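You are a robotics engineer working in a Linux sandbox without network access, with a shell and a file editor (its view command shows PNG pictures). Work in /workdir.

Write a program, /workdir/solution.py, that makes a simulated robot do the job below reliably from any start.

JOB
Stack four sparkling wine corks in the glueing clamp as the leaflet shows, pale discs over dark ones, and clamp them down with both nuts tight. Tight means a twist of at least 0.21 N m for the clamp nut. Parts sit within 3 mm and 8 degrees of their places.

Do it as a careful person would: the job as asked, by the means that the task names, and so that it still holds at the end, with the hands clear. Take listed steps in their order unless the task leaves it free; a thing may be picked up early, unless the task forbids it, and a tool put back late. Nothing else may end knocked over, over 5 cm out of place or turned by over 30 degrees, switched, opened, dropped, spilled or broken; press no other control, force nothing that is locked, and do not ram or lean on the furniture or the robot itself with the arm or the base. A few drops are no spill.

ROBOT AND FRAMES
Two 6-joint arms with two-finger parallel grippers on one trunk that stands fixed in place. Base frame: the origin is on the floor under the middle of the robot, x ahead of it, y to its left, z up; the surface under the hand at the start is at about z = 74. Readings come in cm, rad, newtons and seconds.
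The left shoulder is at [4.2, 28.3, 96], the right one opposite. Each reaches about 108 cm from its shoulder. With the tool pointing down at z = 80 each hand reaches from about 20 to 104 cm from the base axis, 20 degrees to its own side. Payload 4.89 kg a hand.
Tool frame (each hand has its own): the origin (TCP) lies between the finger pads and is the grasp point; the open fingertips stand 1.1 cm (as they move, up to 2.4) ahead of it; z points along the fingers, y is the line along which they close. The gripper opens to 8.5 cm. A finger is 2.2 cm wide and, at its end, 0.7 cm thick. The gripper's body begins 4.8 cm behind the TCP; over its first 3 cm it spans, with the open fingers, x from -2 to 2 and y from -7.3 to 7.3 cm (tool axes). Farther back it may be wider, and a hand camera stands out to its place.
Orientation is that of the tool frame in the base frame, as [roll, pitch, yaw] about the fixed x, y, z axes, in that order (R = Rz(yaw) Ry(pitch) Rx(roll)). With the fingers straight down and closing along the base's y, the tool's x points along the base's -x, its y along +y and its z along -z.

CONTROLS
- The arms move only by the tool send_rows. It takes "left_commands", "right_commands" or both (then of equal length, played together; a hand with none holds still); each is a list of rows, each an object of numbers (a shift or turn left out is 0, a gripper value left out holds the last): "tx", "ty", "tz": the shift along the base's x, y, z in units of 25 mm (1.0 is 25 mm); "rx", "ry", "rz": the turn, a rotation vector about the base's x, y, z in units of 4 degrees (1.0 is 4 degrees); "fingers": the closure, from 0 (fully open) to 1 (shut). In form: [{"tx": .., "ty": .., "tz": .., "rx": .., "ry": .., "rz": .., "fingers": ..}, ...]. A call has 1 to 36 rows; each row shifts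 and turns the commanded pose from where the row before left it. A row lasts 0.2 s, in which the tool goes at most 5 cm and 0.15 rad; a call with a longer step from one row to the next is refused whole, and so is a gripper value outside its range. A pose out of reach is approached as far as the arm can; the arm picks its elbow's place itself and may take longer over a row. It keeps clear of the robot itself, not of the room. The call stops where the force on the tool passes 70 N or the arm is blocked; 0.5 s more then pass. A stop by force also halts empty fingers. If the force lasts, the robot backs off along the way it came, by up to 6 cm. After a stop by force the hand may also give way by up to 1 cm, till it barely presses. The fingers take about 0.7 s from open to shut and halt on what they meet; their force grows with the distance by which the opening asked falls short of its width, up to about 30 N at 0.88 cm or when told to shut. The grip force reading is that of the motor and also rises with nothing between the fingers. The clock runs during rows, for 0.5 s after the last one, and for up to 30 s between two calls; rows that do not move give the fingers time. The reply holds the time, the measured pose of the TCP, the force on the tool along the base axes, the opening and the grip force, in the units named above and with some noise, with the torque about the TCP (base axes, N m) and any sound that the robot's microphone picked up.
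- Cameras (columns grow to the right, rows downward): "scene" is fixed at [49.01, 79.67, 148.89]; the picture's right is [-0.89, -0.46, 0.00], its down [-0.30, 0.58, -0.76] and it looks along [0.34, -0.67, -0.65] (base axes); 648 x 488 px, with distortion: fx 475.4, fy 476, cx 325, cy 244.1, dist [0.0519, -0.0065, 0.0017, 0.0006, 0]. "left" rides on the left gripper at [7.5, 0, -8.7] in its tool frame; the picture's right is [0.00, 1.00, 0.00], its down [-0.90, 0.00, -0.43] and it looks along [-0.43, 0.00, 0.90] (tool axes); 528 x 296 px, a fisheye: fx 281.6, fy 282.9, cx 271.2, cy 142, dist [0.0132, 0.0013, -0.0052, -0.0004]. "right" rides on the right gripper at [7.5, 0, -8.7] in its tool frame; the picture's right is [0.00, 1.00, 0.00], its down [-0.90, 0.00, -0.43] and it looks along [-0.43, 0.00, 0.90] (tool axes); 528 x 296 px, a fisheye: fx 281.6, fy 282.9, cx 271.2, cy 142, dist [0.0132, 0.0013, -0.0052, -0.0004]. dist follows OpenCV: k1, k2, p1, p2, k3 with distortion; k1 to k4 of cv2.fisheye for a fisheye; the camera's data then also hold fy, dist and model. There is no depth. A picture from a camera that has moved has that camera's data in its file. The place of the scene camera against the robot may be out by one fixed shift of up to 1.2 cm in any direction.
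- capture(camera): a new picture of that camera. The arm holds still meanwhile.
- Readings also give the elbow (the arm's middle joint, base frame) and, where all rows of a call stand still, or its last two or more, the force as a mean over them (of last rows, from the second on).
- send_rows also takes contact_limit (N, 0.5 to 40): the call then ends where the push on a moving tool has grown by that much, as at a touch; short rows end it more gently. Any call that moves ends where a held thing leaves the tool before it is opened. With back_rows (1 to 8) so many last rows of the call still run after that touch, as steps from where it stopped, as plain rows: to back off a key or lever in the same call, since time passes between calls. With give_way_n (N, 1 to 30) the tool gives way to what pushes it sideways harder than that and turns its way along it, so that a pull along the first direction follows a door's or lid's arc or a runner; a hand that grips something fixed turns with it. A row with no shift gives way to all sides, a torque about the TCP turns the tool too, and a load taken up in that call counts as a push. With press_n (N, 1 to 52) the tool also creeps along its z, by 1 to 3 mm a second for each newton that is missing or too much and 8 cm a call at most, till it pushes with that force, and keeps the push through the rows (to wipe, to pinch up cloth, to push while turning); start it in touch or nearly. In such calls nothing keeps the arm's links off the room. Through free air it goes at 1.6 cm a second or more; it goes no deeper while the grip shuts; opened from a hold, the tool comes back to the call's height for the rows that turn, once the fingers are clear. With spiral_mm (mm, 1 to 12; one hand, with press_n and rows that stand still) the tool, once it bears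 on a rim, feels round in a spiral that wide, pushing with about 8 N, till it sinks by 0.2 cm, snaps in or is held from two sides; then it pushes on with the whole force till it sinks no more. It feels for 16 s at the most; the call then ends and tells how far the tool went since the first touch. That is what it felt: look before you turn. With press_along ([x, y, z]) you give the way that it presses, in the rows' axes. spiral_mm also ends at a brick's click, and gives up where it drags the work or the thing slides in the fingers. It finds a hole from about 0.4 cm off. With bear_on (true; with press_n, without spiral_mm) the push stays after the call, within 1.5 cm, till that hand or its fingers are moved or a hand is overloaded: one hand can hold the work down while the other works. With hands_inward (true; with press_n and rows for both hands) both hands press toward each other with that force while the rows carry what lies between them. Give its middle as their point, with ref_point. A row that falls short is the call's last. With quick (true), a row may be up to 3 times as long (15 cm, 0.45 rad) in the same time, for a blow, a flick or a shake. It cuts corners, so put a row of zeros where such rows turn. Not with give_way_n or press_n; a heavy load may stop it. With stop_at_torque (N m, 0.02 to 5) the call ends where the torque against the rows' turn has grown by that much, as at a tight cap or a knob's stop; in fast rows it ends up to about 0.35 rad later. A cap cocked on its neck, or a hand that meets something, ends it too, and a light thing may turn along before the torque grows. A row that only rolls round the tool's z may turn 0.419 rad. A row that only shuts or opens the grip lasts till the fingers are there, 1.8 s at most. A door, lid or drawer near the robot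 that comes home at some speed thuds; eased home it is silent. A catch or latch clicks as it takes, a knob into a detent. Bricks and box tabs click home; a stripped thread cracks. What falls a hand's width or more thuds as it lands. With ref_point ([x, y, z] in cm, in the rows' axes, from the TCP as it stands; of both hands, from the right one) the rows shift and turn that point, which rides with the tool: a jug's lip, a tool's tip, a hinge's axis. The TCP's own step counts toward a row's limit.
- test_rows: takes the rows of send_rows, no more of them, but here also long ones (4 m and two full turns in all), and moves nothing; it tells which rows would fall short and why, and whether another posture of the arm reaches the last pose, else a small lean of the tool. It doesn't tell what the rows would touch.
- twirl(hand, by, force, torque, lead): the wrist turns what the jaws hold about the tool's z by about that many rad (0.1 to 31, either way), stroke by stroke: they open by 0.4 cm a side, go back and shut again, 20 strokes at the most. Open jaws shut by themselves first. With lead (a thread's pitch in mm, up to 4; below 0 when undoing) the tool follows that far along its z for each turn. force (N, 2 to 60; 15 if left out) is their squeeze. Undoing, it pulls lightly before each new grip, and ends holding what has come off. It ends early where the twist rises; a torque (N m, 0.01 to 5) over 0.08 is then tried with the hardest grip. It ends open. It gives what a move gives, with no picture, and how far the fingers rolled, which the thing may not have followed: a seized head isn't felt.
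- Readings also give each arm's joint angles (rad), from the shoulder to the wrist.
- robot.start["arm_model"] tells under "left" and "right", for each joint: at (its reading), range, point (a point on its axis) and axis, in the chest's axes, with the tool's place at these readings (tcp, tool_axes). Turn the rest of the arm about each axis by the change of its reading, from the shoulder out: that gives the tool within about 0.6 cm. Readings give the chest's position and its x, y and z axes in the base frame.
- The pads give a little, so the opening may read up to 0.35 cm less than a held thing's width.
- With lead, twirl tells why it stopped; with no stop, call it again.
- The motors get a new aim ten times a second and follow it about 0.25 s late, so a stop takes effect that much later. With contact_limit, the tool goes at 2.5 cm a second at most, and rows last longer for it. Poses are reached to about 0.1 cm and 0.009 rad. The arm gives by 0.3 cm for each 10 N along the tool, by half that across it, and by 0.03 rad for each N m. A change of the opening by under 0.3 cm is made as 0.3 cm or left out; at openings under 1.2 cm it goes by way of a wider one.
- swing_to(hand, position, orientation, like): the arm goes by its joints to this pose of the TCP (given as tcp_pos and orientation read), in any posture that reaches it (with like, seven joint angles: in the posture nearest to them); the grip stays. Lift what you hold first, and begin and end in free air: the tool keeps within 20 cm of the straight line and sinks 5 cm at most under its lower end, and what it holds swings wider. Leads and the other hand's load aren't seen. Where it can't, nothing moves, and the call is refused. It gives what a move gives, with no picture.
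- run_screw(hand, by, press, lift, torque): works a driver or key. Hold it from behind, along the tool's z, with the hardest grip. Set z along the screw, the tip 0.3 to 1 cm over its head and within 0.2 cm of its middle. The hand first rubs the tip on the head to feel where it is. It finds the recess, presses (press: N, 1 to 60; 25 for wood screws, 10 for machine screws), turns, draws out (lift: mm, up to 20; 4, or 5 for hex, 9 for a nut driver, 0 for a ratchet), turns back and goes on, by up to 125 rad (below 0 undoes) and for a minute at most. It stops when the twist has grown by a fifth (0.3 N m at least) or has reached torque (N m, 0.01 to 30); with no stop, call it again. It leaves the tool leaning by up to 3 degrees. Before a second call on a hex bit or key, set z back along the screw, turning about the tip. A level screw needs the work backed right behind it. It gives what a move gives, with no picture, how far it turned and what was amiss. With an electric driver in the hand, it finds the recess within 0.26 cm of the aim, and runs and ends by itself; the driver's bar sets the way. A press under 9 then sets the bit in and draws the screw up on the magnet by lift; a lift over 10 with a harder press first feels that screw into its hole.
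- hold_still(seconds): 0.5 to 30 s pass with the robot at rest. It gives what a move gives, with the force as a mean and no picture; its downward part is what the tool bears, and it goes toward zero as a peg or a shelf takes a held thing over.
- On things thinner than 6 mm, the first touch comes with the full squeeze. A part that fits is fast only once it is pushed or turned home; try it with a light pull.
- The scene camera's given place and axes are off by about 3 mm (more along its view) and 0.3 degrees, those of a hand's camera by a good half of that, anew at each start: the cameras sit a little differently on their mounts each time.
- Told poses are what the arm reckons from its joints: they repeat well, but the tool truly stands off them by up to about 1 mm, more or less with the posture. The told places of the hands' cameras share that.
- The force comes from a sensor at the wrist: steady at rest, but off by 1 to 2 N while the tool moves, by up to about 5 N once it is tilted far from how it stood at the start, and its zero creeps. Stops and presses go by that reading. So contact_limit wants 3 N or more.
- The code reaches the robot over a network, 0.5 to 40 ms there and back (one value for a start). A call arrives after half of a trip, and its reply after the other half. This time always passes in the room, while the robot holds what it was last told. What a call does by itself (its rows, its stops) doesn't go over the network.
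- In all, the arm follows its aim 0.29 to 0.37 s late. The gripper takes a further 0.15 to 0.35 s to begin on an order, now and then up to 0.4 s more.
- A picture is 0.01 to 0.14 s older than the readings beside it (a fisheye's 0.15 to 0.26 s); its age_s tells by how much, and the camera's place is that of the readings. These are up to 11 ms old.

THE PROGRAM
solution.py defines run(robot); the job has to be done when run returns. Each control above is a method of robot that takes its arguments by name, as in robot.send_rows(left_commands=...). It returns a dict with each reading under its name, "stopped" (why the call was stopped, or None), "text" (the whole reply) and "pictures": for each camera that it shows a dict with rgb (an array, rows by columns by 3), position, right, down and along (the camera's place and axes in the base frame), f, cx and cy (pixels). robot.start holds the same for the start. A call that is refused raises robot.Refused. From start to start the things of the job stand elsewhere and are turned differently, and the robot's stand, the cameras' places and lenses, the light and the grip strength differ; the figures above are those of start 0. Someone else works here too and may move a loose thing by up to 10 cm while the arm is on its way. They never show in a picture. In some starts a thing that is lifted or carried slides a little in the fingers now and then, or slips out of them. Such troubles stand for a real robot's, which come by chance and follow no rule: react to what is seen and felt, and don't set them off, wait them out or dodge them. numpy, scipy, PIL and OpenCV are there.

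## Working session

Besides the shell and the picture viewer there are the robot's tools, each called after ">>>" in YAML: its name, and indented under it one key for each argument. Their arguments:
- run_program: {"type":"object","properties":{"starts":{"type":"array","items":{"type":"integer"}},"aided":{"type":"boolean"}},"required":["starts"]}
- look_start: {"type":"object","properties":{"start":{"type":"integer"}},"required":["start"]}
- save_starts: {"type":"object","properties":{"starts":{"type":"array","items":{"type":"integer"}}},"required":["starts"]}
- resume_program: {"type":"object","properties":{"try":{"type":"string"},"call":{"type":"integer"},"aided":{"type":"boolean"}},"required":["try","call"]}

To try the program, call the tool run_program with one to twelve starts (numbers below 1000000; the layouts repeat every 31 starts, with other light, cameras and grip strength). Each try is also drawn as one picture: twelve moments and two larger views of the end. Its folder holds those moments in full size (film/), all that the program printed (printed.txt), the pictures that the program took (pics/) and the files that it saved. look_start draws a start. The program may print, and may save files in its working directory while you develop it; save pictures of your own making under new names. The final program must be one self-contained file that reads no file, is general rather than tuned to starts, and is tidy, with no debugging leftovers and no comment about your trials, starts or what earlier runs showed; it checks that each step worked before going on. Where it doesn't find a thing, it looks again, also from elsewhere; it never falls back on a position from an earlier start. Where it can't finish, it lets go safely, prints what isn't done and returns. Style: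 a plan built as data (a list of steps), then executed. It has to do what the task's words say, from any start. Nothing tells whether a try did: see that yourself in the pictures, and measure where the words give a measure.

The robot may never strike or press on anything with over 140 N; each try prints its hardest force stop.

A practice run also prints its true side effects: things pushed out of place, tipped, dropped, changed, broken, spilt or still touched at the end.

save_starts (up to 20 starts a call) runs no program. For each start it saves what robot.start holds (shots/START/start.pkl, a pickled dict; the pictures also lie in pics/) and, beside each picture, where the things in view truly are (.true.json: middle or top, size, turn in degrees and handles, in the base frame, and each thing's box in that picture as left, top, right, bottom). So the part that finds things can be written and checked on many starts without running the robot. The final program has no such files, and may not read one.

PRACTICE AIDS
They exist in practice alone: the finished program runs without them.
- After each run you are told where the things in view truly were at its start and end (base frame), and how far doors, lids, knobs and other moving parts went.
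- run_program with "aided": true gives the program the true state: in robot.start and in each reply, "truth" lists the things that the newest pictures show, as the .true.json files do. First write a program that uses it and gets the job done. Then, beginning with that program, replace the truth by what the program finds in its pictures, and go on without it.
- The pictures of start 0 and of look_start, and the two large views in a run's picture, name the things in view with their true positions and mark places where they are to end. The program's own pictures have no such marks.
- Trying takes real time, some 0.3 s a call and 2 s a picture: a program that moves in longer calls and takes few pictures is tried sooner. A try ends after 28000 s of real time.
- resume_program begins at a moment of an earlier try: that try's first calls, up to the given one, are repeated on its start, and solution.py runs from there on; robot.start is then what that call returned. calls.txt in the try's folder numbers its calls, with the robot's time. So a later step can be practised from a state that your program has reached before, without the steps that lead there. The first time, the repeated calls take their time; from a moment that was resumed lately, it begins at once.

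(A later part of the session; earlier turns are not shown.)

```bash
cd /workdir && wc -l src/*.py && ls
```

```text
  236 src/a_head.py
  103 src/b_tool.py
   89 src/c_view.py
   94 src/d_fit.py
  303 src/e_survey.py
  140 src/f_reach.py
  166 src/g_hand.py
  299 src/h_plan.py
  403 src/i_job.py
 1833 total
dev
pics
runs
shots
solution.py
src
start0
tmp
```

```bash
cd /workdir && cat src/i_job.py
```

```text
# ---------------------------------------------------------------- the job

PARK = {"left": Pose(np.array([42.0, 46.0, 102.0])), "right": Pose(np.array([38.0, -27.0, 102.0]))}

# Rounds of places (x, y, yaw, lean) from which the hands look over the table.
SURVEY_HEIGHT = TABLE + 23.0
SURVEYS = ({"left": [(70, 46, 0, 0), (85, 37, 0, 10), (83, 15, 0, 10), (70, 6, 0, 0)],
            "right": [(80, -8, 0, 10), (84, -27, 0, 10), (70, -22, 0, 0)]},
           {"left": [(76, 54, 15, 0), (88, 48, -20, 5), (76, 26, -10, 0), (86, 4, 15, 5)],
            "right": [(66, -8, 10, 0), (86, -18, 20, 5), (76, -31, -15, 0)]})

# The fingertips reach past a disc and may land on the stack, so that the disc falls the last bit.
DISC_DROP = 0.55
PITCH = 0.125
TIGHT_TORQUES = (0.3, 0.25)



class Job:
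    """The actions of which the plan is made. Each raises Trouble where it finds that it has not worked."""

    def __init__(self, robot):
        readings = dict(robot.start)
        self.hands = [Hand(robot, side, readings) for side in PARK]
        self.bench = Bench()
        self.setbacks = 0

    def planner(self, margin=MARGINS[0]):
        return Planner(self.bench, self.hands, self.setbacks, margin)

    def planned(self, method, *arguments):
        """What this method of the planner finds, with less room to spare if it must be."""
        with contextlib.suppress(Trouble):
            return method(self.planner(), *arguments)
        return method(self.planner(MARGINS[1]), *arguments)

    def go(self, hand, pose, opening=None):
        """Takes the hand to this pose, with the other one out of its way."""
        relief = Relief(self.bench)
        for other in self.hands:
            if other is not hand and np.linalg.norm(other.pose.p - PARK[other.side].p) > 1.0:
                other.travel(PARK[other.side], relief)
        hand.travel(pose, relief, opening)

    def park(self):
        for hand in self.hands:
            hand.travel(PARK[hand.side], Relief(self.bench))

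    # Looking

    def survey(self):
        """Looks over the table, and closer and again from elsewhere if something is missing."""
        views = []
        for stations in SURVEYS:
            for hand in self.hands:
                hand.base = None
                for x, y, yaw, lean in stations[hand.side]:
                    self.go(hand, Pose(np.array([x, y, SURVEY_HEIGHT]), yaw, lean), FULL_OPENING)
                    views.append(hand.look())
            self.bench.survey(views)
            lacking = [kind for kind in self.bench.missing() if kind in SLAB_SIZE]
            if self.bench.missing() and not lacking:
                self.hunt(views)
            note("survey", self.bench.missing())
            if not self.bench.missing():
                return
        if lacking:
            raise Trouble(f"the {lacking[0]} is not to be seen")

    def inspect(self, suspect):
        """Looks from several sides at what may be a missing part; tells what it is and how sure that is."""
        hand, poses = self.planner().close_looks(suspect)
        views = []
        for pose in poses:
            self.go(hand, pose, FULL_OPENING)
            views.append(hand.look(self.bench.mounted()))
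        found = identify(views, self.bench.rest_poses(suspect.xy), 1.5) if views else (suspect, 0.0)
        note("inspect", suspect.kind, suspect.xy, "->", found[0].kind, found[0].p, found[0].tilt, found[0].yaw, found[1])
        return found

    def hunt(self, views):
        """Takes the suspects for the missing parts that they look like from close by, the surest first."""
        inspect = lru_cache(None)(self.inspect)
        for least, suspect in itertools.product((0.56, 0.44, 0.33), self.bench.suspects(views)[:10]):
            if suspect.kind in self.bench.missing() and self.bench.is_free(suspect.xy):
                part, sureness = inspect(suspect)
                if sureness > least and part.kind in self.bench.missing() and self.bench.has_room(part):
                    self.bench.add(part)

    def calibrate(self, number):
        """Learns how the camera sits on its mount, by looking at the same parts from all round."""
        hand = self.hands[number]
        poses, parts = self.planner().calibration(hand)
        views = []
        for pose in poses:
            self.go(hand, pose, 2 * RADIUS + GRIP_PLAY)
            views.append(hand.look())
        parts = [search(views, part, 1.0)[0] for part in parts]
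        _, share, error = adjust(views, parts, (8, 4, 2, 2), 3.0, np.zeros(6))
        note("calibrated", hand.side, share, error)
        if share < 0.5:
            raise Trouble(f"the {hand.side} camera's pictures do not agree")
        hand.mount_error = error

    def slab_seen(self, hand, slab, reaches, leeway):
        """The slab as the hand sees it from where it is now."""
        seen, share = fit([hand.look(self.bench.mounted())], slab, reaches, leeway)
        note("slab", slab.kind, 1 + (leeway < 1), share, seen.xy, seen.yaw, seen.xy - slab.xy)
        if share < 0.3:
            raise Trouble(f"the {slab.kind} is not where it was")
        return seen

    def sight(self, hand, kind):
        """Looks at the whole slab from its side."""
        self.go(hand, self.planner().slab_look(hand, self.bench.slabs[kind]), FULL_OPENING)
        self.bench.add(self.slab_seen(hand, self.bench.slabs[kind], (10, 5, 3, 2), 3.0))
        return self.bench.slabs[kind]

    def sight_base(self, hand):
        hand.base = hand.base or self.sight(hand, "base")

    def slab_below(self, hand, slab, along):
        """The slab, shifted so that this place along it is where the hand sees it from close above."""
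        seen = self.slab_seen(hand, slab, (6, 3, 2), 0.15)
        return replace(slab, xy=slab.xy + seen.point(along) - slab.point(along))

    @staticmethod
    def part_below(hand, part):
        """The part as the hand sees it from close above."""
        views = [hand.look()]
        seen, sureness = search(views, part, 1.25)
        seen, share = fit(views, seen, (3, 2))
        note("part", part.kind, sureness, tint_match(views, seen), share, seen.xy - part.xy)
        if sureness < 0.42 or share < 0.3 or not tint_match(views, seen):
            raise Trouble(f"the {part.kind} is not where it was")
        return seen

    # Carrying

    def take(self, transfer):
        hand, site, thing = transfer.hand, transfer.source, transfer.source.thing
        bar = thing.kind == "bar" and self.sight(hand, "bar")
        self.go(hand, transfer.pick.shifted(z=site.rise), grip_width(thing) + GRIP_PLAY)
        self.bench.remove(thing)
        self.bench.doubted.append(thing.xy)
        seen = self.slab_below(hand, bar, 0.0) if bar else thing if thing.tilt else self.part_below(hand, thing)
        site = replace(site, thing=seen)
        pick = site.pose(transfer.pick.yaw, transfer.pick.lean)
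        if hand.feel(pick, seen.top - seen.foot + 1.0) > 0.35:
            raise Trouble(f"the fingers met something on their way down to the {thing.kind}")
        hand.hold(seen, pick)
        self.bench.doubted.pop()
        hand.origin = site, pick
        hand.move(pick.shifted(z=site.rise))

    def set_down(self, hand, site, pose):
        """Leaves what the hand holds at a free site."""
        self.go(hand, pose.shifted(z=site.rise))
        hand.feel(pose, 2.0)
        hand.release()
        hand.rise(site.rise)

    def shift(self, transfer):
        """Takes a thing to a free site; one that had fallen over is looked at anew."""
        self.take(transfer)
        self.set_down(transfer.hand, transfer.target, transfer.place)
        thing = transfer.target.thing
        if thing.tilt:
            thing, sureness = self.inspect(thing)
            if sureness < 0.33:
                raise Trouble(f"the {thing.kind} has rolled away")
        self.bench.add(thing)

    def fetch(self, kind, places):
        """Takes up a thing for the first of these places in the clamp, by way of free sites if need be."""
        for _ in range(6):
            things = self.bench.loose(kind)
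            upright, fallen = ([thing for thing in things if bool(thing.tilt) == tipped] for tipped in (False, True))
            if not things:
                raise Trouble(f"no loose {kind} is to be seen")
            if fallen and (not upright or self.setbacks > 2):
                self.shift(self.planned(Planner.righting, fallen[self.setbacks % len(fallen)]))
                continue
            targets = [clamp_site(self.bench.base, kind, along) for along in places]
            transfer = self.planned(Planner.next_transfer, upright, targets)
            if transfer.target is targets[0]:
                self.sight_base(transfer.hand)
                self.take(transfer)
                return transfer
            self.shift(transfer)
        raise Trouble(f"the {kind} cannot be brought to the clamp")

    def insert(self, transfer, along):
        """Lowers what the hand holds onto its seat, and lets go of it there."""
        hand, kind = transfer.hand, transfer.target.thing.kind
        self.go(hand, transfer.place.shifted(z=transfer.target.rise))
        site = clamp_site(self.slab_below(hand, hand.base, along), kind, along)
        pose = site.pose(transfer.place.yaw, transfer.place.lean)
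        pose = pose.shifted(-hand.offset * heading(pose.yaw))
        short = hand.feel(pose, site.rise - 0.9)
        note("short", short)
        if "disc" in kind:
            pose = pose.shifted(z=DISC_DROP)
        if hand.pose.p[2] - pose.p[2] > 0.3:
            short = hand.work_in(pose)
            note("spiral", short, np.array(self.bench.base.local(hand.pose.p[:2])) - self.bench.base.local(pose.p[:2]))
            if short > 0.85:
                raise Trouble(f"the {kind} does not go in")
        if abs(hand.width - GRIP[kind][0]) > 0.45:
            raise Trouble(f"the {kind} has turned in the fingers")
        hand.release()
        hand.rise(site.rise)

    def gauge(self, along, height):
        """Shuts a hand part way across the clamp, just above this height; tells which, and whether it met a part."""
        hand, pose = self.planner().gauge(along, height + 0.25)
        rise = STUD_TOP + MOUTH_GAP - height
        self.sight_base(hand)
        self.go(hand, pose.shifted(z=rise), GAUGE_OPENING)
        pose = gauge_pinch(self.slab_below(hand, hand.base, along), along, height + 0.25, pose.yaw, pose.lean)
        if hand.feel(pose, rise - 0.5) > 0.3:
            raise Trouble("something lies on the clamp")
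        hand.grip(2 * RADIUS - 0.5)
        note("gauge", along, height, hand.width)
        return hand, hand.width > 2 * RADIUS - 0.3

    def clear_off(self, kind, along, height):
        """Takes away what has fallen onto this place of the clamp, above this height."""
        hand, met = self.gauge(along, height)
        if not met:
            hand.back_out()
            return
        base, pose = self.bench.base, hand.pose
        thing = (replace(base, kind=kind) if kind == "bar" else Part("body", at_height(base.point(along), TABLE), 90))
        hand.origin = self.planner().landing(hand, thing, round(pose.lean), pose.yaw)
        if hand.origin:
            hand.grip(0.0)
            hand.carry(replace(thing, foot=height) if kind == "bar" else replace(thing, p=at_height(thing.xy, height)))
        raise Trouble("a part has fallen onto the clamp")

    def sits(self, kind, along):
        """Whether a thing of this kind has come to sit in its place after all."""
        seat = seated(self.bench.base, kind, along)
        self.clear_off(kind, along, seat.foot + (seat.size[2] if kind == "bar" else RIMS[kind][0][1]) + 0.1)
        hand, met = self.gauge(along, seat.foot + (kind == "body"))
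        hand.back_out()
        return met

    def install(self, kind, along):
        """Puts a thing of this kind into its cage or onto its studs."""
        if not (self.setbacks and self.sits(kind, along)):
            for place in self.bench.comb_places() if self.setbacks % 3 == 2 else ():
                self.clear_off(kind, *place)
            self.insert(self.fetch(kind, [place for place in PLACES[kind] if place <= along]), along)
        self.bench.installed(kind, along)

    # The clamp

    def bring_within_reach(self):
        """Slides the base by its studs till each can be reached from straight above."""
        for hand in self.hands:
            hand.base = None
        if self.planner().nut_slack(self.bench.base) >= 0.0:
            return
        way, blocking, holds = self.planner().base_move()
        note("base move", way[-1].xy - way[0].xy, way[-1].yaw - way[0].yaw, blocking, [(h.along, h.pose.lean) for h in holds])
        for thing in blocking:
            self.shift(self.planned(Planner.relay, table_site(thing), thing.xy, lambda site: 0.0, way))
        hands = [hold.hand for hold in holds]
        for hand in hands:
            self.sight_base(hand)
        self.park()
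        for hold in holds:
            hand, along, pose = hold.hand, hold.along, hold.pose
            hand.travel(pose.shifted(z=STUD_RISE), Relief(self.bench), STUD_WIDTH + GRIP_PLAY)
            base = self.slab_below(hand, hand.base, along)
            if hand.feel(stud_pinch(base, along, pose.yaw, pose.lean), STUD_RISE - 0.5) > 0.5:
                raise Trouble("the fingers met something on their way down the stud")
        for hand in hands:
            hand.grip(0.0)
        slide(hands, self.bench.base, way[-1])
        self.bench.slabs["base"] = way[-1]
        for hand in hands:
            hand.release()
        for hand in hands:
            hand.rise(STUD_RISE)
        self.survey()
        if self.planner().nut_slack(self.bench.base) < 0.0:
            raise Trouble("the clamp is still too far off")

    def over_nut(self, along, opening):
        hand, pose = self.planner().nut_pose(self.bench.base, along)
        self.sight_base(hand)
        self.go(hand, pose.shifted(z=NUT_RISE), opening)
        return hand, nut_pinch(self.slab_below(hand, hand.base, along), along, pose.yaw)

    def turn_nut(self, along, angle, torque):
        """Turns the nut on by at most this angle in rad; tells whether the twist rose to this torque."""
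        hand, pose = self.over_nut(along, 2 * RADIUS + GRIP_PLAY)
        if hand.feel(pose.shifted(z=PITCH * angle / math.tau), NUT_RISE - 0.5) > 0.35:
            raise Trouble("the fingers do not get round the nut")
        stopped = hand.call("twirl", hand=hand.side, by=angle, lead=10 * PITCH, torque=torque)
        hand.rise(NUT_RISE)
        return bool(stopped) and "torque asked for" in stopped

    def gap_under_nut(self, along):
        """Feels how far the nut stands above the bar."""
        hand, pose = self.over_nut(along, 0.0)
        nut = hand.touch(pose, STUD_TOP + 0.1, STUD_TOP + 1.8)
        inward = self.bench.base.point(along - math.copysign(3.5, along)) - pose.p[:2]
        hand.move(hand.pose.shifted(inward))
        bar = hand.touch(pose.shifted(inward), SEAT["nut"] - 0.6, SEAT["nut"] + 0.6)
        hand.rise(1.5)
        note("gap", along, nut, nut - HEIGHT["nut"] - bar)
        if abs(bar - SEAT["nut"]) > 0.55:
            raise Trouble("the bar does not lie on the pads")
        return nut - HEIGHT["nut"] - bar

    def run_nut_down(self, along):
        """Stops just short of the bar, which one nut alone would lever off the far stacks."""
        for _ in range(7):
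            gap = self.gap_under_nut(along)
            if gap < 0.08:
                return
            self.turn_nut(along, min(math.tau * (gap - 0.03) / PITCH, 14.5), TIGHT_TORQUES[0])
        raise Trouble("the nut does not run down its thread")

    def tighten(self):
        """Turns the nuts by turns, till both have held against the torque one after the other."""
        held = 0
        for turn, along in zip(range(28), itertools.cycle(STUDS)):
            held = held + 1 if self.turn_nut(along, 2.5, TIGHT_TORQUES[turn >= 14]) else 0
            if held == 4:
                return
        raise Trouble("the nuts do not come tight")

    # After trouble

    def let_go(self):
        """Puts back what a hand holds, and lifts the open hands clear of the clamp."""
        for hand in self.hands:
            if not hand.held and hand.pose.p[2] < STUD_TOP + 4.0:
                hand.release(min(hand.width + GRIP_PLAY, GAUGE_OPENING))
            hand.lift(STUD_TOP + 4.0)
            if hand.held:
                self.set_down(hand, *hand.origin)

    def recover(self):
        self.let_go()
        self.survey()


# ---------------------------------------------------------------- the plan

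@dataclass
class Step:
    words: str
    action: object
    arguments: tuple = ()


PLAN = [
    Step("find the clamp and the parts", Job.survey),
    *(Step(f"calibrate the {side} camera", Job.calibrate, (number,)) for number, side in enumerate(PARK)),
    Step("bring the clamp within reach", Job.bring_within_reach),
    *(Step(f"put a {kind} into cage {number}", Job.install, (kind, along))
      for kind in ("body", "dark disc", "pale disc", "pad") for number, along in enumerate(PLACES[kind], 1)),
    Step("keep the clamp within reach", Job.bring_within_reach),
    Step("lay the bar on the pads", Job.install, ("bar", 0.0)),
    *(Step(f"set a nut on stud {number}", Job.install, ("nut", along)) for number, along in enumerate(PLACES["nut"], 1)),
    *(Step(f"run nut {number} down", Job.run_nut_down, (along,)) for number, along in enumerate(PLACES["nut"], 1)),
    Step("tighten both nuts", Job.tighten),
    Step("take the hands clear", Job.park),
]
ATTEMPTS = 8


def perform(job, step, troubles):
    """Does the step, looking again and trying anew after trouble; tells whether it worked."""
    for attempt in range(ATTEMPTS):
        try:
            job.setbacks = attempt
            if attempt:
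                job.recover()
            step.action(job, *step.arguments)
            return True
        except troubles as trouble:
            print(f"{step.words}: {trouble}")
    return False


def run(robot):
    job, troubles = Job(robot), (Trouble, robot.Refused)
    for number, step in enumerate(PLAN):
        if not perform(job, step, troubles):
            with contextlib.suppress(*troubles):
                job.let_go()
                job.park()
            print("Not done: " + "; ".join(step.words for step in PLAN[number:]))
            return
    print("Done: four corks are stacked and both nuts are tight.")
```

```bash
cd /workdir && cat src/a_head.py src/b_tool.py src/c_view.py
```

```text
"""Stack four sparkling wine corks in the glueing clamp and clamp them down.

Lengths are in cm and angles in degrees, all in the robot's base frame.
"""
import contextlib
import copy
import itertools
import math
from dataclasses import dataclass, replace
from functools import cached_property, lru_cache, partial

import cv2
import numpy as np
from scipy import ndimage, optimize
from scipy.spatial.transform import Rotation

# ---------------------------------------------------------------- the things

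TABLE = 74.0
UP = np.array([0.0, 0.0, 1.0])

# Length, width and height of the flat things.
SLAB_SIZE = {"base": (30.0, 8.0, 1.0), "bar": (29.2, 3.0, 1.2),
             "cork tray": (19.0, 18.0, 1.5), "disc tray": (23.2, 12.6, 1.0)}
CORK_TRAY_FLOOR = TABLE + 0.4
PEDESTAL_TOP = TABLE + 1.8
PEDESTAL_RADIUS = 0.75

# The clamp: places along its base, and heights.
CAGES = (-8.4, -2.8, 2.8, 8.4)
STUDS = (-12.8, 12.8)
PLACES = {**dict.fromkeys(("body", "dark disc", "pale disc", "pad"), CAGES[::-1]), "bar": (0.0,), "nut": STUDS[::-1]}
PIN_OFFSET = (1.56, 0.98)
PIN_TOP = TABLE + 7.2
STUD_TOP = TABLE + 11.0
SEAT = {"body": TABLE + 1.4, "dark disc": TABLE + 5.0, "pale disc": TABLE + 5.6, "pad": TABLE + 6.2,
        "bar": TABLE + 8.6, "nut": TABLE + 9.8}
NUT_START = SEAT["nut"] + 0.62

# The round parts. A rim is a radius, a height and the way that its face looks.
RADIUS = 1.5
BOSS_RADIUS = 0.75
FLANGE = 0.6
HEIGHT = {"body": 3.6, "dark disc": 0.6, "pale disc": 0.6, "pad": 2.4, "nut": 1.4}
RIMS = {kind: [(RADIUS, height, 1), (RADIUS, 0.0, -1)] for kind, height in HEIGHT.items()}
RIMS["pad"] = [(RADIUS, FLANGE, 1), (RADIUS, 0.0, -1), (BOSS_RADIUS, HEIGHT["pad"], 1)]
RIMS["nut"].append((0.43, HEIGHT["nut"], 1))
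FLANKS = {kind: [(RADIUS, 0.0, rims[0][1])] for kind, rims in RIMS.items()}
FLANKS["pad"].append((BOSS_RADIUS, FLANGE, HEIGHT["pad"]))

# The tilts at which a fallen part comes to rest: leaning on something, on its side, or upside down.
REST_TILTS = {"body": (20, 90), "dark disc": (20, 38, 56), "pale disc": (20, 38, 56), "pad": (22, 118, 180),
              "nut": (22, 90)}


class Trouble(Exception):
    """A step that did not work out."""


def heading(degrees):
    """The level unit vector that points this way."""
    return np.array([math.cos(math.radians(degrees)), math.sin(math.radians(degrees))])


def bearing(vector):
    return math.degrees(math.atan2(vector[1], vector[0]))


def wrap(degrees, period=360.0):
    return (degrees + period / 2) % period - period / 2


def at_height(xy, z):
    xy = np.asarray(xy, float)
    return np.concatenate([xy, np.broadcast_to(z, xy.shape[:-1])[..., None]], -1)


def distance(a, b):
    return float(np.linalg.norm(np.asarray(a)[:2] - np.asarray(b)[:2]))


def unit(vectors):
    return vectors / (np.linalg.norm(vectors, axis=-1, keepdims=True) + 1e-12)


def circle(radius, count):
    angle = np.arange(count) * 2 * math.pi / count
    return radius * np.stack([np.cos(angle), np.sin(angle)], -1)


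def square(half, step):
    """The points of a square grid round the origin."""
    line = step * np.arange(-round(half / step), round(half / step) + 1)
    return np.stack(np.meshgrid(line, line, indexing="ij"), -1)


def box_points(boxes, spacing):
    """Points that fill these boxes (each given by its x, y and z ranges), their faces included."""
    grids = [np.meshgrid(*(np.linspace(low, high, 1 + math.ceil((high - low) / spacing)) for low, high in box))
             for box in boxes]
    return np.concatenate([np.stack(grid, -1).reshape(-1, 3) for grid in grids])


@dataclass(eq=False)
class Slab:
    """A rectangular thing that lies flat."""
    kind: str
    xy: np.ndarray
    yaw: float
    foot: float = TABLE
    tilt = 0.0

    @property
    def size(self):
        return SLAB_SIZE[self.kind]

    @property
    def top(self):
        return self.foot + self.size[2]

    def point(self, along, across=0.0):
        along, across = np.asarray(along)[..., None], np.asarray(across)[..., None]
        return self.xy + along * heading(self.yaw) + across * heading(self.yaw + 90)

    def local(self, xy):
        offset = np.asarray(xy) - self.xy
        return offset @ heading(self.yaw), offset @ heading(self.yaw + 90)

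    def outside(self, xy):
        """How far these points lie outside the outline; below zero within it."""
        along, across = self.local(xy)
        return np.maximum(np.abs(along) - self.size[0] / 2, np.abs(across) - self.size[1] / 2)

    def moved(self, change):
        return replace(self, xy=self.xy + change[:2], yaw=self.yaw + change[2])

    def way_to(self, other, count):
        change = np.array([*(other.xy - self.xy), other.yaw - self.yaw])
        return [self.moved(change * share) for share in np.linspace(0.0, 1.0, count)]

    def body(self):
        """Points all over its faces."""
        local = box_points([[(-size / 2, size / 2) for size in self.size]], 0.6)
        return at_height(self.point(local[:, 0], local[:, 1]), local[:, 2] + (self.foot + self.top) / 2)

    def edges(self, eye):
        """Points on the outline as it is seen from there, and the edge's direction at each."""
        points, directions = [], []
        for side in range(4):
            out, run = heading(self.yaw + 90 * side), heading(self.yaw + 90 * side + 90)
            middle, half = self.xy + out * self.size[side % 2] / 2, self.size[1 - side % 2] / 2 - 0.4
            line = middle + np.linspace(-half, half, 36 if side % 2 else 16)[:, None] * run
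            points.append(at_height(line, self.foot if (eye[:2] - middle) @ out > 0 else self.top))
            directions.append(np.broadcast_to(at_height(run, 0.0), points[-1].shape))
        return np.concatenate(points), np.concatenate(directions)


@dataclass(eq=False)
class Part:
    """A round part: the point that it stands over, and how far and which way its axis is tipped."""
    kind: str
    p: np.ndarray
    tilt: float = 0.0
    yaw: float = 0.0

    @property
    def xy(self):
        return self.p[:2]

    @property
    def foot(self):
        return self.p[2]

    @property
    def top(self):
        return self.body()[:, 2].max()

    @cached_property
    def axis(self):
        cosine, sine = heading(self.tilt)
        return at_height(sine * heading(self.yaw), cosine)

    @cached_property
    def middle(self):
        """The middle of its widest piece."""
        cosine, sine = heading(self.tilt)
        half = RIMS[self.kind][0][1] / 2
        return self.p + UP * max(radius * sine - (height - half) * cosine for radius, height, _ in RIMS[self.kind])

    def on_axis(self, height):
        return self.middle + np.multiply.outer(height - RIMS[self.kind][0][1] / 2, self.axis)

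    def moved(self, change):
        return replace(self, p=self.p + at_height(change[:2], 0.0), yaw=self.yaw + sum(change[2:]))

    def spokes(self, count):
        """Unit vectors all round its axis."""
        level = at_height(heading(self.yaw + 90), 0.0)
        return circle(1.0, count) @ np.array([level, np.cross(self.axis, level)])

    def body(self):
        """Points round its rims."""
        return np.concatenate([self.on_axis(height) + radius * self.spokes(16)
                               for radius, height, _ in RIMS[self.kind]])

    def edges(self, eye):
        """Points on the outlines that can be seen from there, and the outline's direction at each."""
        points, directions = [], []
        for radius, height, face in RIMS[self.kind]:
            out = self.spokes(round(32 * radius))
            sight = unit(eye - self.on_axis(height))
            shown = out[(face * self.axis @ sight > 0) | (out @ sight > 0.1)]
            points.append(self.on_axis(height) + radius * shown)
            directions.append(np.cross(self.axis, shown))
        if self.tilt:
            aside = unit(np.cross(self.axis, eye - self.middle))
            for (radius, low, high), side in itertools.product(FLANKS[self.kind], (-1, 1)):
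                points.append(self.on_axis(np.arange(low + 0.1, high, 0.2)) + side * radius * aside)
                directions.append(np.broadcast_to(side * self.axis, points[-1].shape))
        points, directions = np.concatenate(points), np.concatenate(directions)
        shown = ~self.hides(points, eye)
        return points[shown], directions[shown]

    def hides(self, points, eye):
        """Which of these points lie behind its widest piece."""
        share = (self.middle - points) @ self.axis / ((eye - points) @ self.axis + 1e-9)
        crossing = points + share[:, None] * (eye - points)
        return (share > 0) & (np.linalg.norm(crossing - self.middle, axis=-1) < RADIUS - 0.05)


def seated(base, kind, along):
    """A thing of this kind as it sits in the clamp; a nut as it sits at the start of its thread."""
    if kind == "bar":
        return replace(base, kind=kind, foot=SEAT[kind])
    return Part(kind, at_height(base.point(along), NUT_START if kind == "nut" else SEAT[kind]))


# ---------------------------------------------------------------- the hand

TOOL_LENGTH = 24.2
CAMERA_PLACE = np.array([7.5, 0.0, -8.7])
CAMERA_SIGHT = np.array([-0.43, 0.0, 0.9])
FULL_OPENING = 8.5


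@dataclass(eq=False)
class Pose:
    """A place of the TCP. The tool leans about its closing axis, its tips toward yaw."""
    p: np.ndarray
    yaw: float = 0.0
    lean: float = 0.0

    @cached_property
    def axes(self):
        (x, y), (cosine, sine) = heading(self.yaw), heading(self.lean)
        return np.array([[-x * cosine, -y, x * sine], [-y * cosine, x, y * sine], [-sine, 0.0, -cosine]])

    @property
    def wrist(self):
        return self.p - TOOL_LENGTH * self.axes[:, 2]

    def shifted(self, xy=(0.0, 0.0), z=0.0):
        return replace(self, p=self.p + at_height(xy, z))

    def at(self, z):
        return replace(self, p=at_height(self.p[:2], z))

    def toward(self, other, share):
        """A pose on the way to the other, on which the wrist goes straight as seen from above."""
        pose = Pose(self.p + share * (other.p - self.p), self.yaw + share * (other.yaw - self.yaw),
                    self.lean + share * (other.lean - self.lean))
        return pose.shifted((self.wrist + share * (other.wrist - self.wrist) - pose.wrist)[:2])

    def way_to(self, other, step):
        """The poses up to the other one, at most so far and 7.5 degrees apart."""
        turn = math.hypot(other.yaw - self.yaw, other.lean - self.lean)
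        for count in itertools.count(max(1, math.ceil(turn / 7.5))):
            way = [self.toward(other, i / count) for i in range(count + 1)]
            if np.linalg.norm(np.diff([pose.p for pose in way], axis=0), axis=1).max() <= step:
                return way[1:]


def tip_length(opening):
    """How far the fingertips stand ahead of the TCP; they swing on links."""
    link = 5.715
    return 2.4 - link + math.sqrt(link ** 2 - (opening / 2 - 0.6) ** 2)


def hand_boxes(opening):
    """The gripper with its cameras as boxes (x, y and z ranges) in the tool frame."""
    tip, half = tip_length(opening), opening / 2
    boxes = [((-2.0, 2.0), (-3.8, 3.8), (-10.0, -4.8)), ((-3.8, 3.8), (-4.2, 4.2), (-20.0, -10.0)),
             ((-5.7, -3.0), (-2.2, 2.2), (-12.0, -8.3)), ((3.8, 9.8), (-1.8, 1.8), (-12.0, -8.3))]
    for side in (-1, 1):
        for x, y, z in (((-1.1, 1.1), (half, half + 0.75), (tip - 1.0, tip)),
                        ((-1.1, 1.1), (half, half + 1.1), (tip - 4.2, tip - 1.0)),
                        ((-2.0, 2.0), (max(half - 1.0, 1.0), half + 3.2), (-5.0, tip - 4.2)),
                        ((-1.5, 1.5), (3.0, max(half + 3.2, 5.6 + half / 3)), (-6.4, -4.8)),
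                        ((-1.5, 1.5), (3.0, 7.3), (-9.0, -6.4))):
            boxes.append((x, tuple(sorted((side * y[0], side * y[1]))), z))
    return boxes


@lru_cache
def hand_points(opening):
    return box_points(hand_boxes(opening), 0.9)


# For each kind: the width that is gripped, and above the foot the height of the grip and of the fingertips.
GRIP = {"body": (3.0, 2.6, 1.4), "dark disc": (3.0, 0.3, -0.7), "pale disc": (3.0, 0.3, -0.7),
        "pad": (1.5, 2.0, 0.95), "nut": (3.0, 1.1, 0.2), "bar": (3.0, 0.95, 0.2)}
GRIP_PLAY = 1.1
GAUGE_OPENING = 5.5
MOUTH_GAP = 1.4


def aimed(point, gap, yaw, lean):
    """The pose in which the hand's camera looks straight at this point from so far."""
    return Pose(point - Pose(point, yaw, lean).axes @ (CAMERA_PLACE + gap * CAMERA_SIGHT), yaw, lean)


def pinch(point, lowest, width, yaw, lean):
    """The pose that has this point between the fingers, with the fingertips down to that height."""
    cosine, sine = heading(abs(lean))
    depth = (point[2] - lowest - 1.1 * sine) / cosine
    return Pose(point + (depth - tip_length(width)) * Pose(point, yaw, lean).axes[:, 2], yaw, lean)


def grip_width(thing):
    return 2 * RADIUS if thing.tilt else GRIP[thing.kind][0]


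def grasp(thing, yaw, lean, floor=-np.inf):
    """The pose in which the fingers hold this thing, their tips clear of the floor."""
    if thing.tilt:
        return pinch(thing.middle, max(thing.foot + 0.15, thing.middle[2] - 1.6), grip_width(thing), yaw, lean)
    width, height, tips = GRIP[thing.kind]
    return pinch(at_height(thing.xy, thing.foot + height), max(thing.foot + tips, floor + 0.1), width, yaw, lean)

# ---------------------------------------------------------------- pictures

TABLE_TINT = np.array([0.85, 0.99, 1.16])


class View:
    """A picture from a hand's fisheye camera. The mount error (shift, turn) is in the camera's axes."""

    def __init__(self, picture, in_the_way, mount_error):
        self.picture = picture
        self.focus = np.array([picture["f"], picture["fy"]])
        self.centre = np.array([picture["cx"], picture["cy"]]) - 0.5
        left, _, right = np.linalg.svd([picture["right"], picture["down"], picture["along"]])
        self.told_axes = left @ right
        self.mount(mount_error)
        self.rgb = self.balanced(np.asarray(picture["rgb"], np.float32))
        tone = cv2.GaussianBlur(np.sqrt(self.rgb + 10.0), (0, 0), 0.8)
        self.slopes = [cv2.Sobel(tone, cv2.CV_32F, 1 - i, i, scale=1 / 8) for i in (0, 1)]
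        self.clear = self.past(in_the_way)

    def mount(self, error):
        self.mount_error = error
        self.origin = np.asarray(self.picture["position"], float) + error[:3] @ self.told_axes
        self.axes = Rotation.from_rotvec(error[3:]).as_matrix() @ self.told_axes

    @staticmethod
    def balanced(rgb):
        """Takes the colour cast out, going by the blue table; what is overexposed stays white."""
        pixels = rgb[::4, ::4].reshape(-1, 3)
        table = pixels[(pixels[:, 2] > 1.15 * pixels[:, 0]) & (pixels[:, 2] > 90) & (pixels[:, 2] < 245)]
        if len(table) < 200:
            return rgb
        gain = np.sqrt(TABLE_TINT / np.median(table / table.mean(1, keepdims=True), 0))
        return np.minimum(rgb * np.float32(gain / gain.min()), 255.0)

    def past(self, bodies):
        """The pixels that look past these bodies, each given by points."""
        clear = np.zeros(self.rgb.shape[:2], np.uint8)
        clear[2:-2, 2:-2] = 1
        for points in bodies:
            cv2.fillConvexPoly(clear, cv2.convexHull(np.round(self.project(points)).astype(np.int32)), 0)
        return cv2.erode(clear, np.ones((9, 9), np.uint8), borderValue=1).astype(np.float32)

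    def project(self, points):
        local = (np.asarray(points, float) - self.origin) @ self.axes.T
        k1, k2, k3, k4 = self.picture["dist"]
        radius = np.hypot(local[..., 0], local[..., 1]) + 1e-9
        angle = np.arctan2(radius, local[..., 2])
        squared = angle * angle
        bent = angle * (1.0 + squared * (k1 + squared * (k2 + squared * (k3 + squared * k4))))
        return local[..., :2] * (bent / radius)[..., None] * self.focus + self.centre

    @staticmethod
    def read(image, pixels):
        grid = np.clip(pixels, -100, 2000).astype(np.float32).reshape(len(pixels), -1, 2)
        values = cv2.remap(image, grid, None, cv2.INTER_LINEAR)
        return values.reshape(pixels.shape[:-1] + image.shape[2:])

    def colours(self, points):
        """The colours at these points, and whether the camera has a clear sight of them."""
        pixels = self.project(points)
        return self.read(self.rgb, pixels), self.read(self.clear, pixels) > 0.99

    def detail(self, points):
        """Pixels to a square cm of a level surface at these points."""
        offset = self.origin - points
        return self.focus[0] ** 2 * np.abs(offset[..., 2]) / np.linalg.norm(offset, axis=-1) ** 3

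    def normals(self, points, directions):
        """The directions across these edges in the picture; outward where they run anticlockwise."""
        run = unit(self.project(points + 0.05 * directions) - self.project(points))
        return np.stack([-run[..., 1], run[..., 0]], -1)

    def slope(self, pixels, normals):
        """How fast the colour changes at these pixels along the normals."""
        return sum(self.read(self.slopes[i], pixels) * normals[..., i, None] for i in (0, 1))


def tints(colour):
    """Warmth (red over blue), greenness and brightness of colours."""
    red, green, blue = np.moveaxis(colour, -1, 0)
    total = red + green + blue + 20.0
    return (red - blue) / total, (2 * green - red - blue) / total, total / 3


def ramp(value, low, high):
    return np.clip((value - low) / (high - low), 0.0, 1.0)
```

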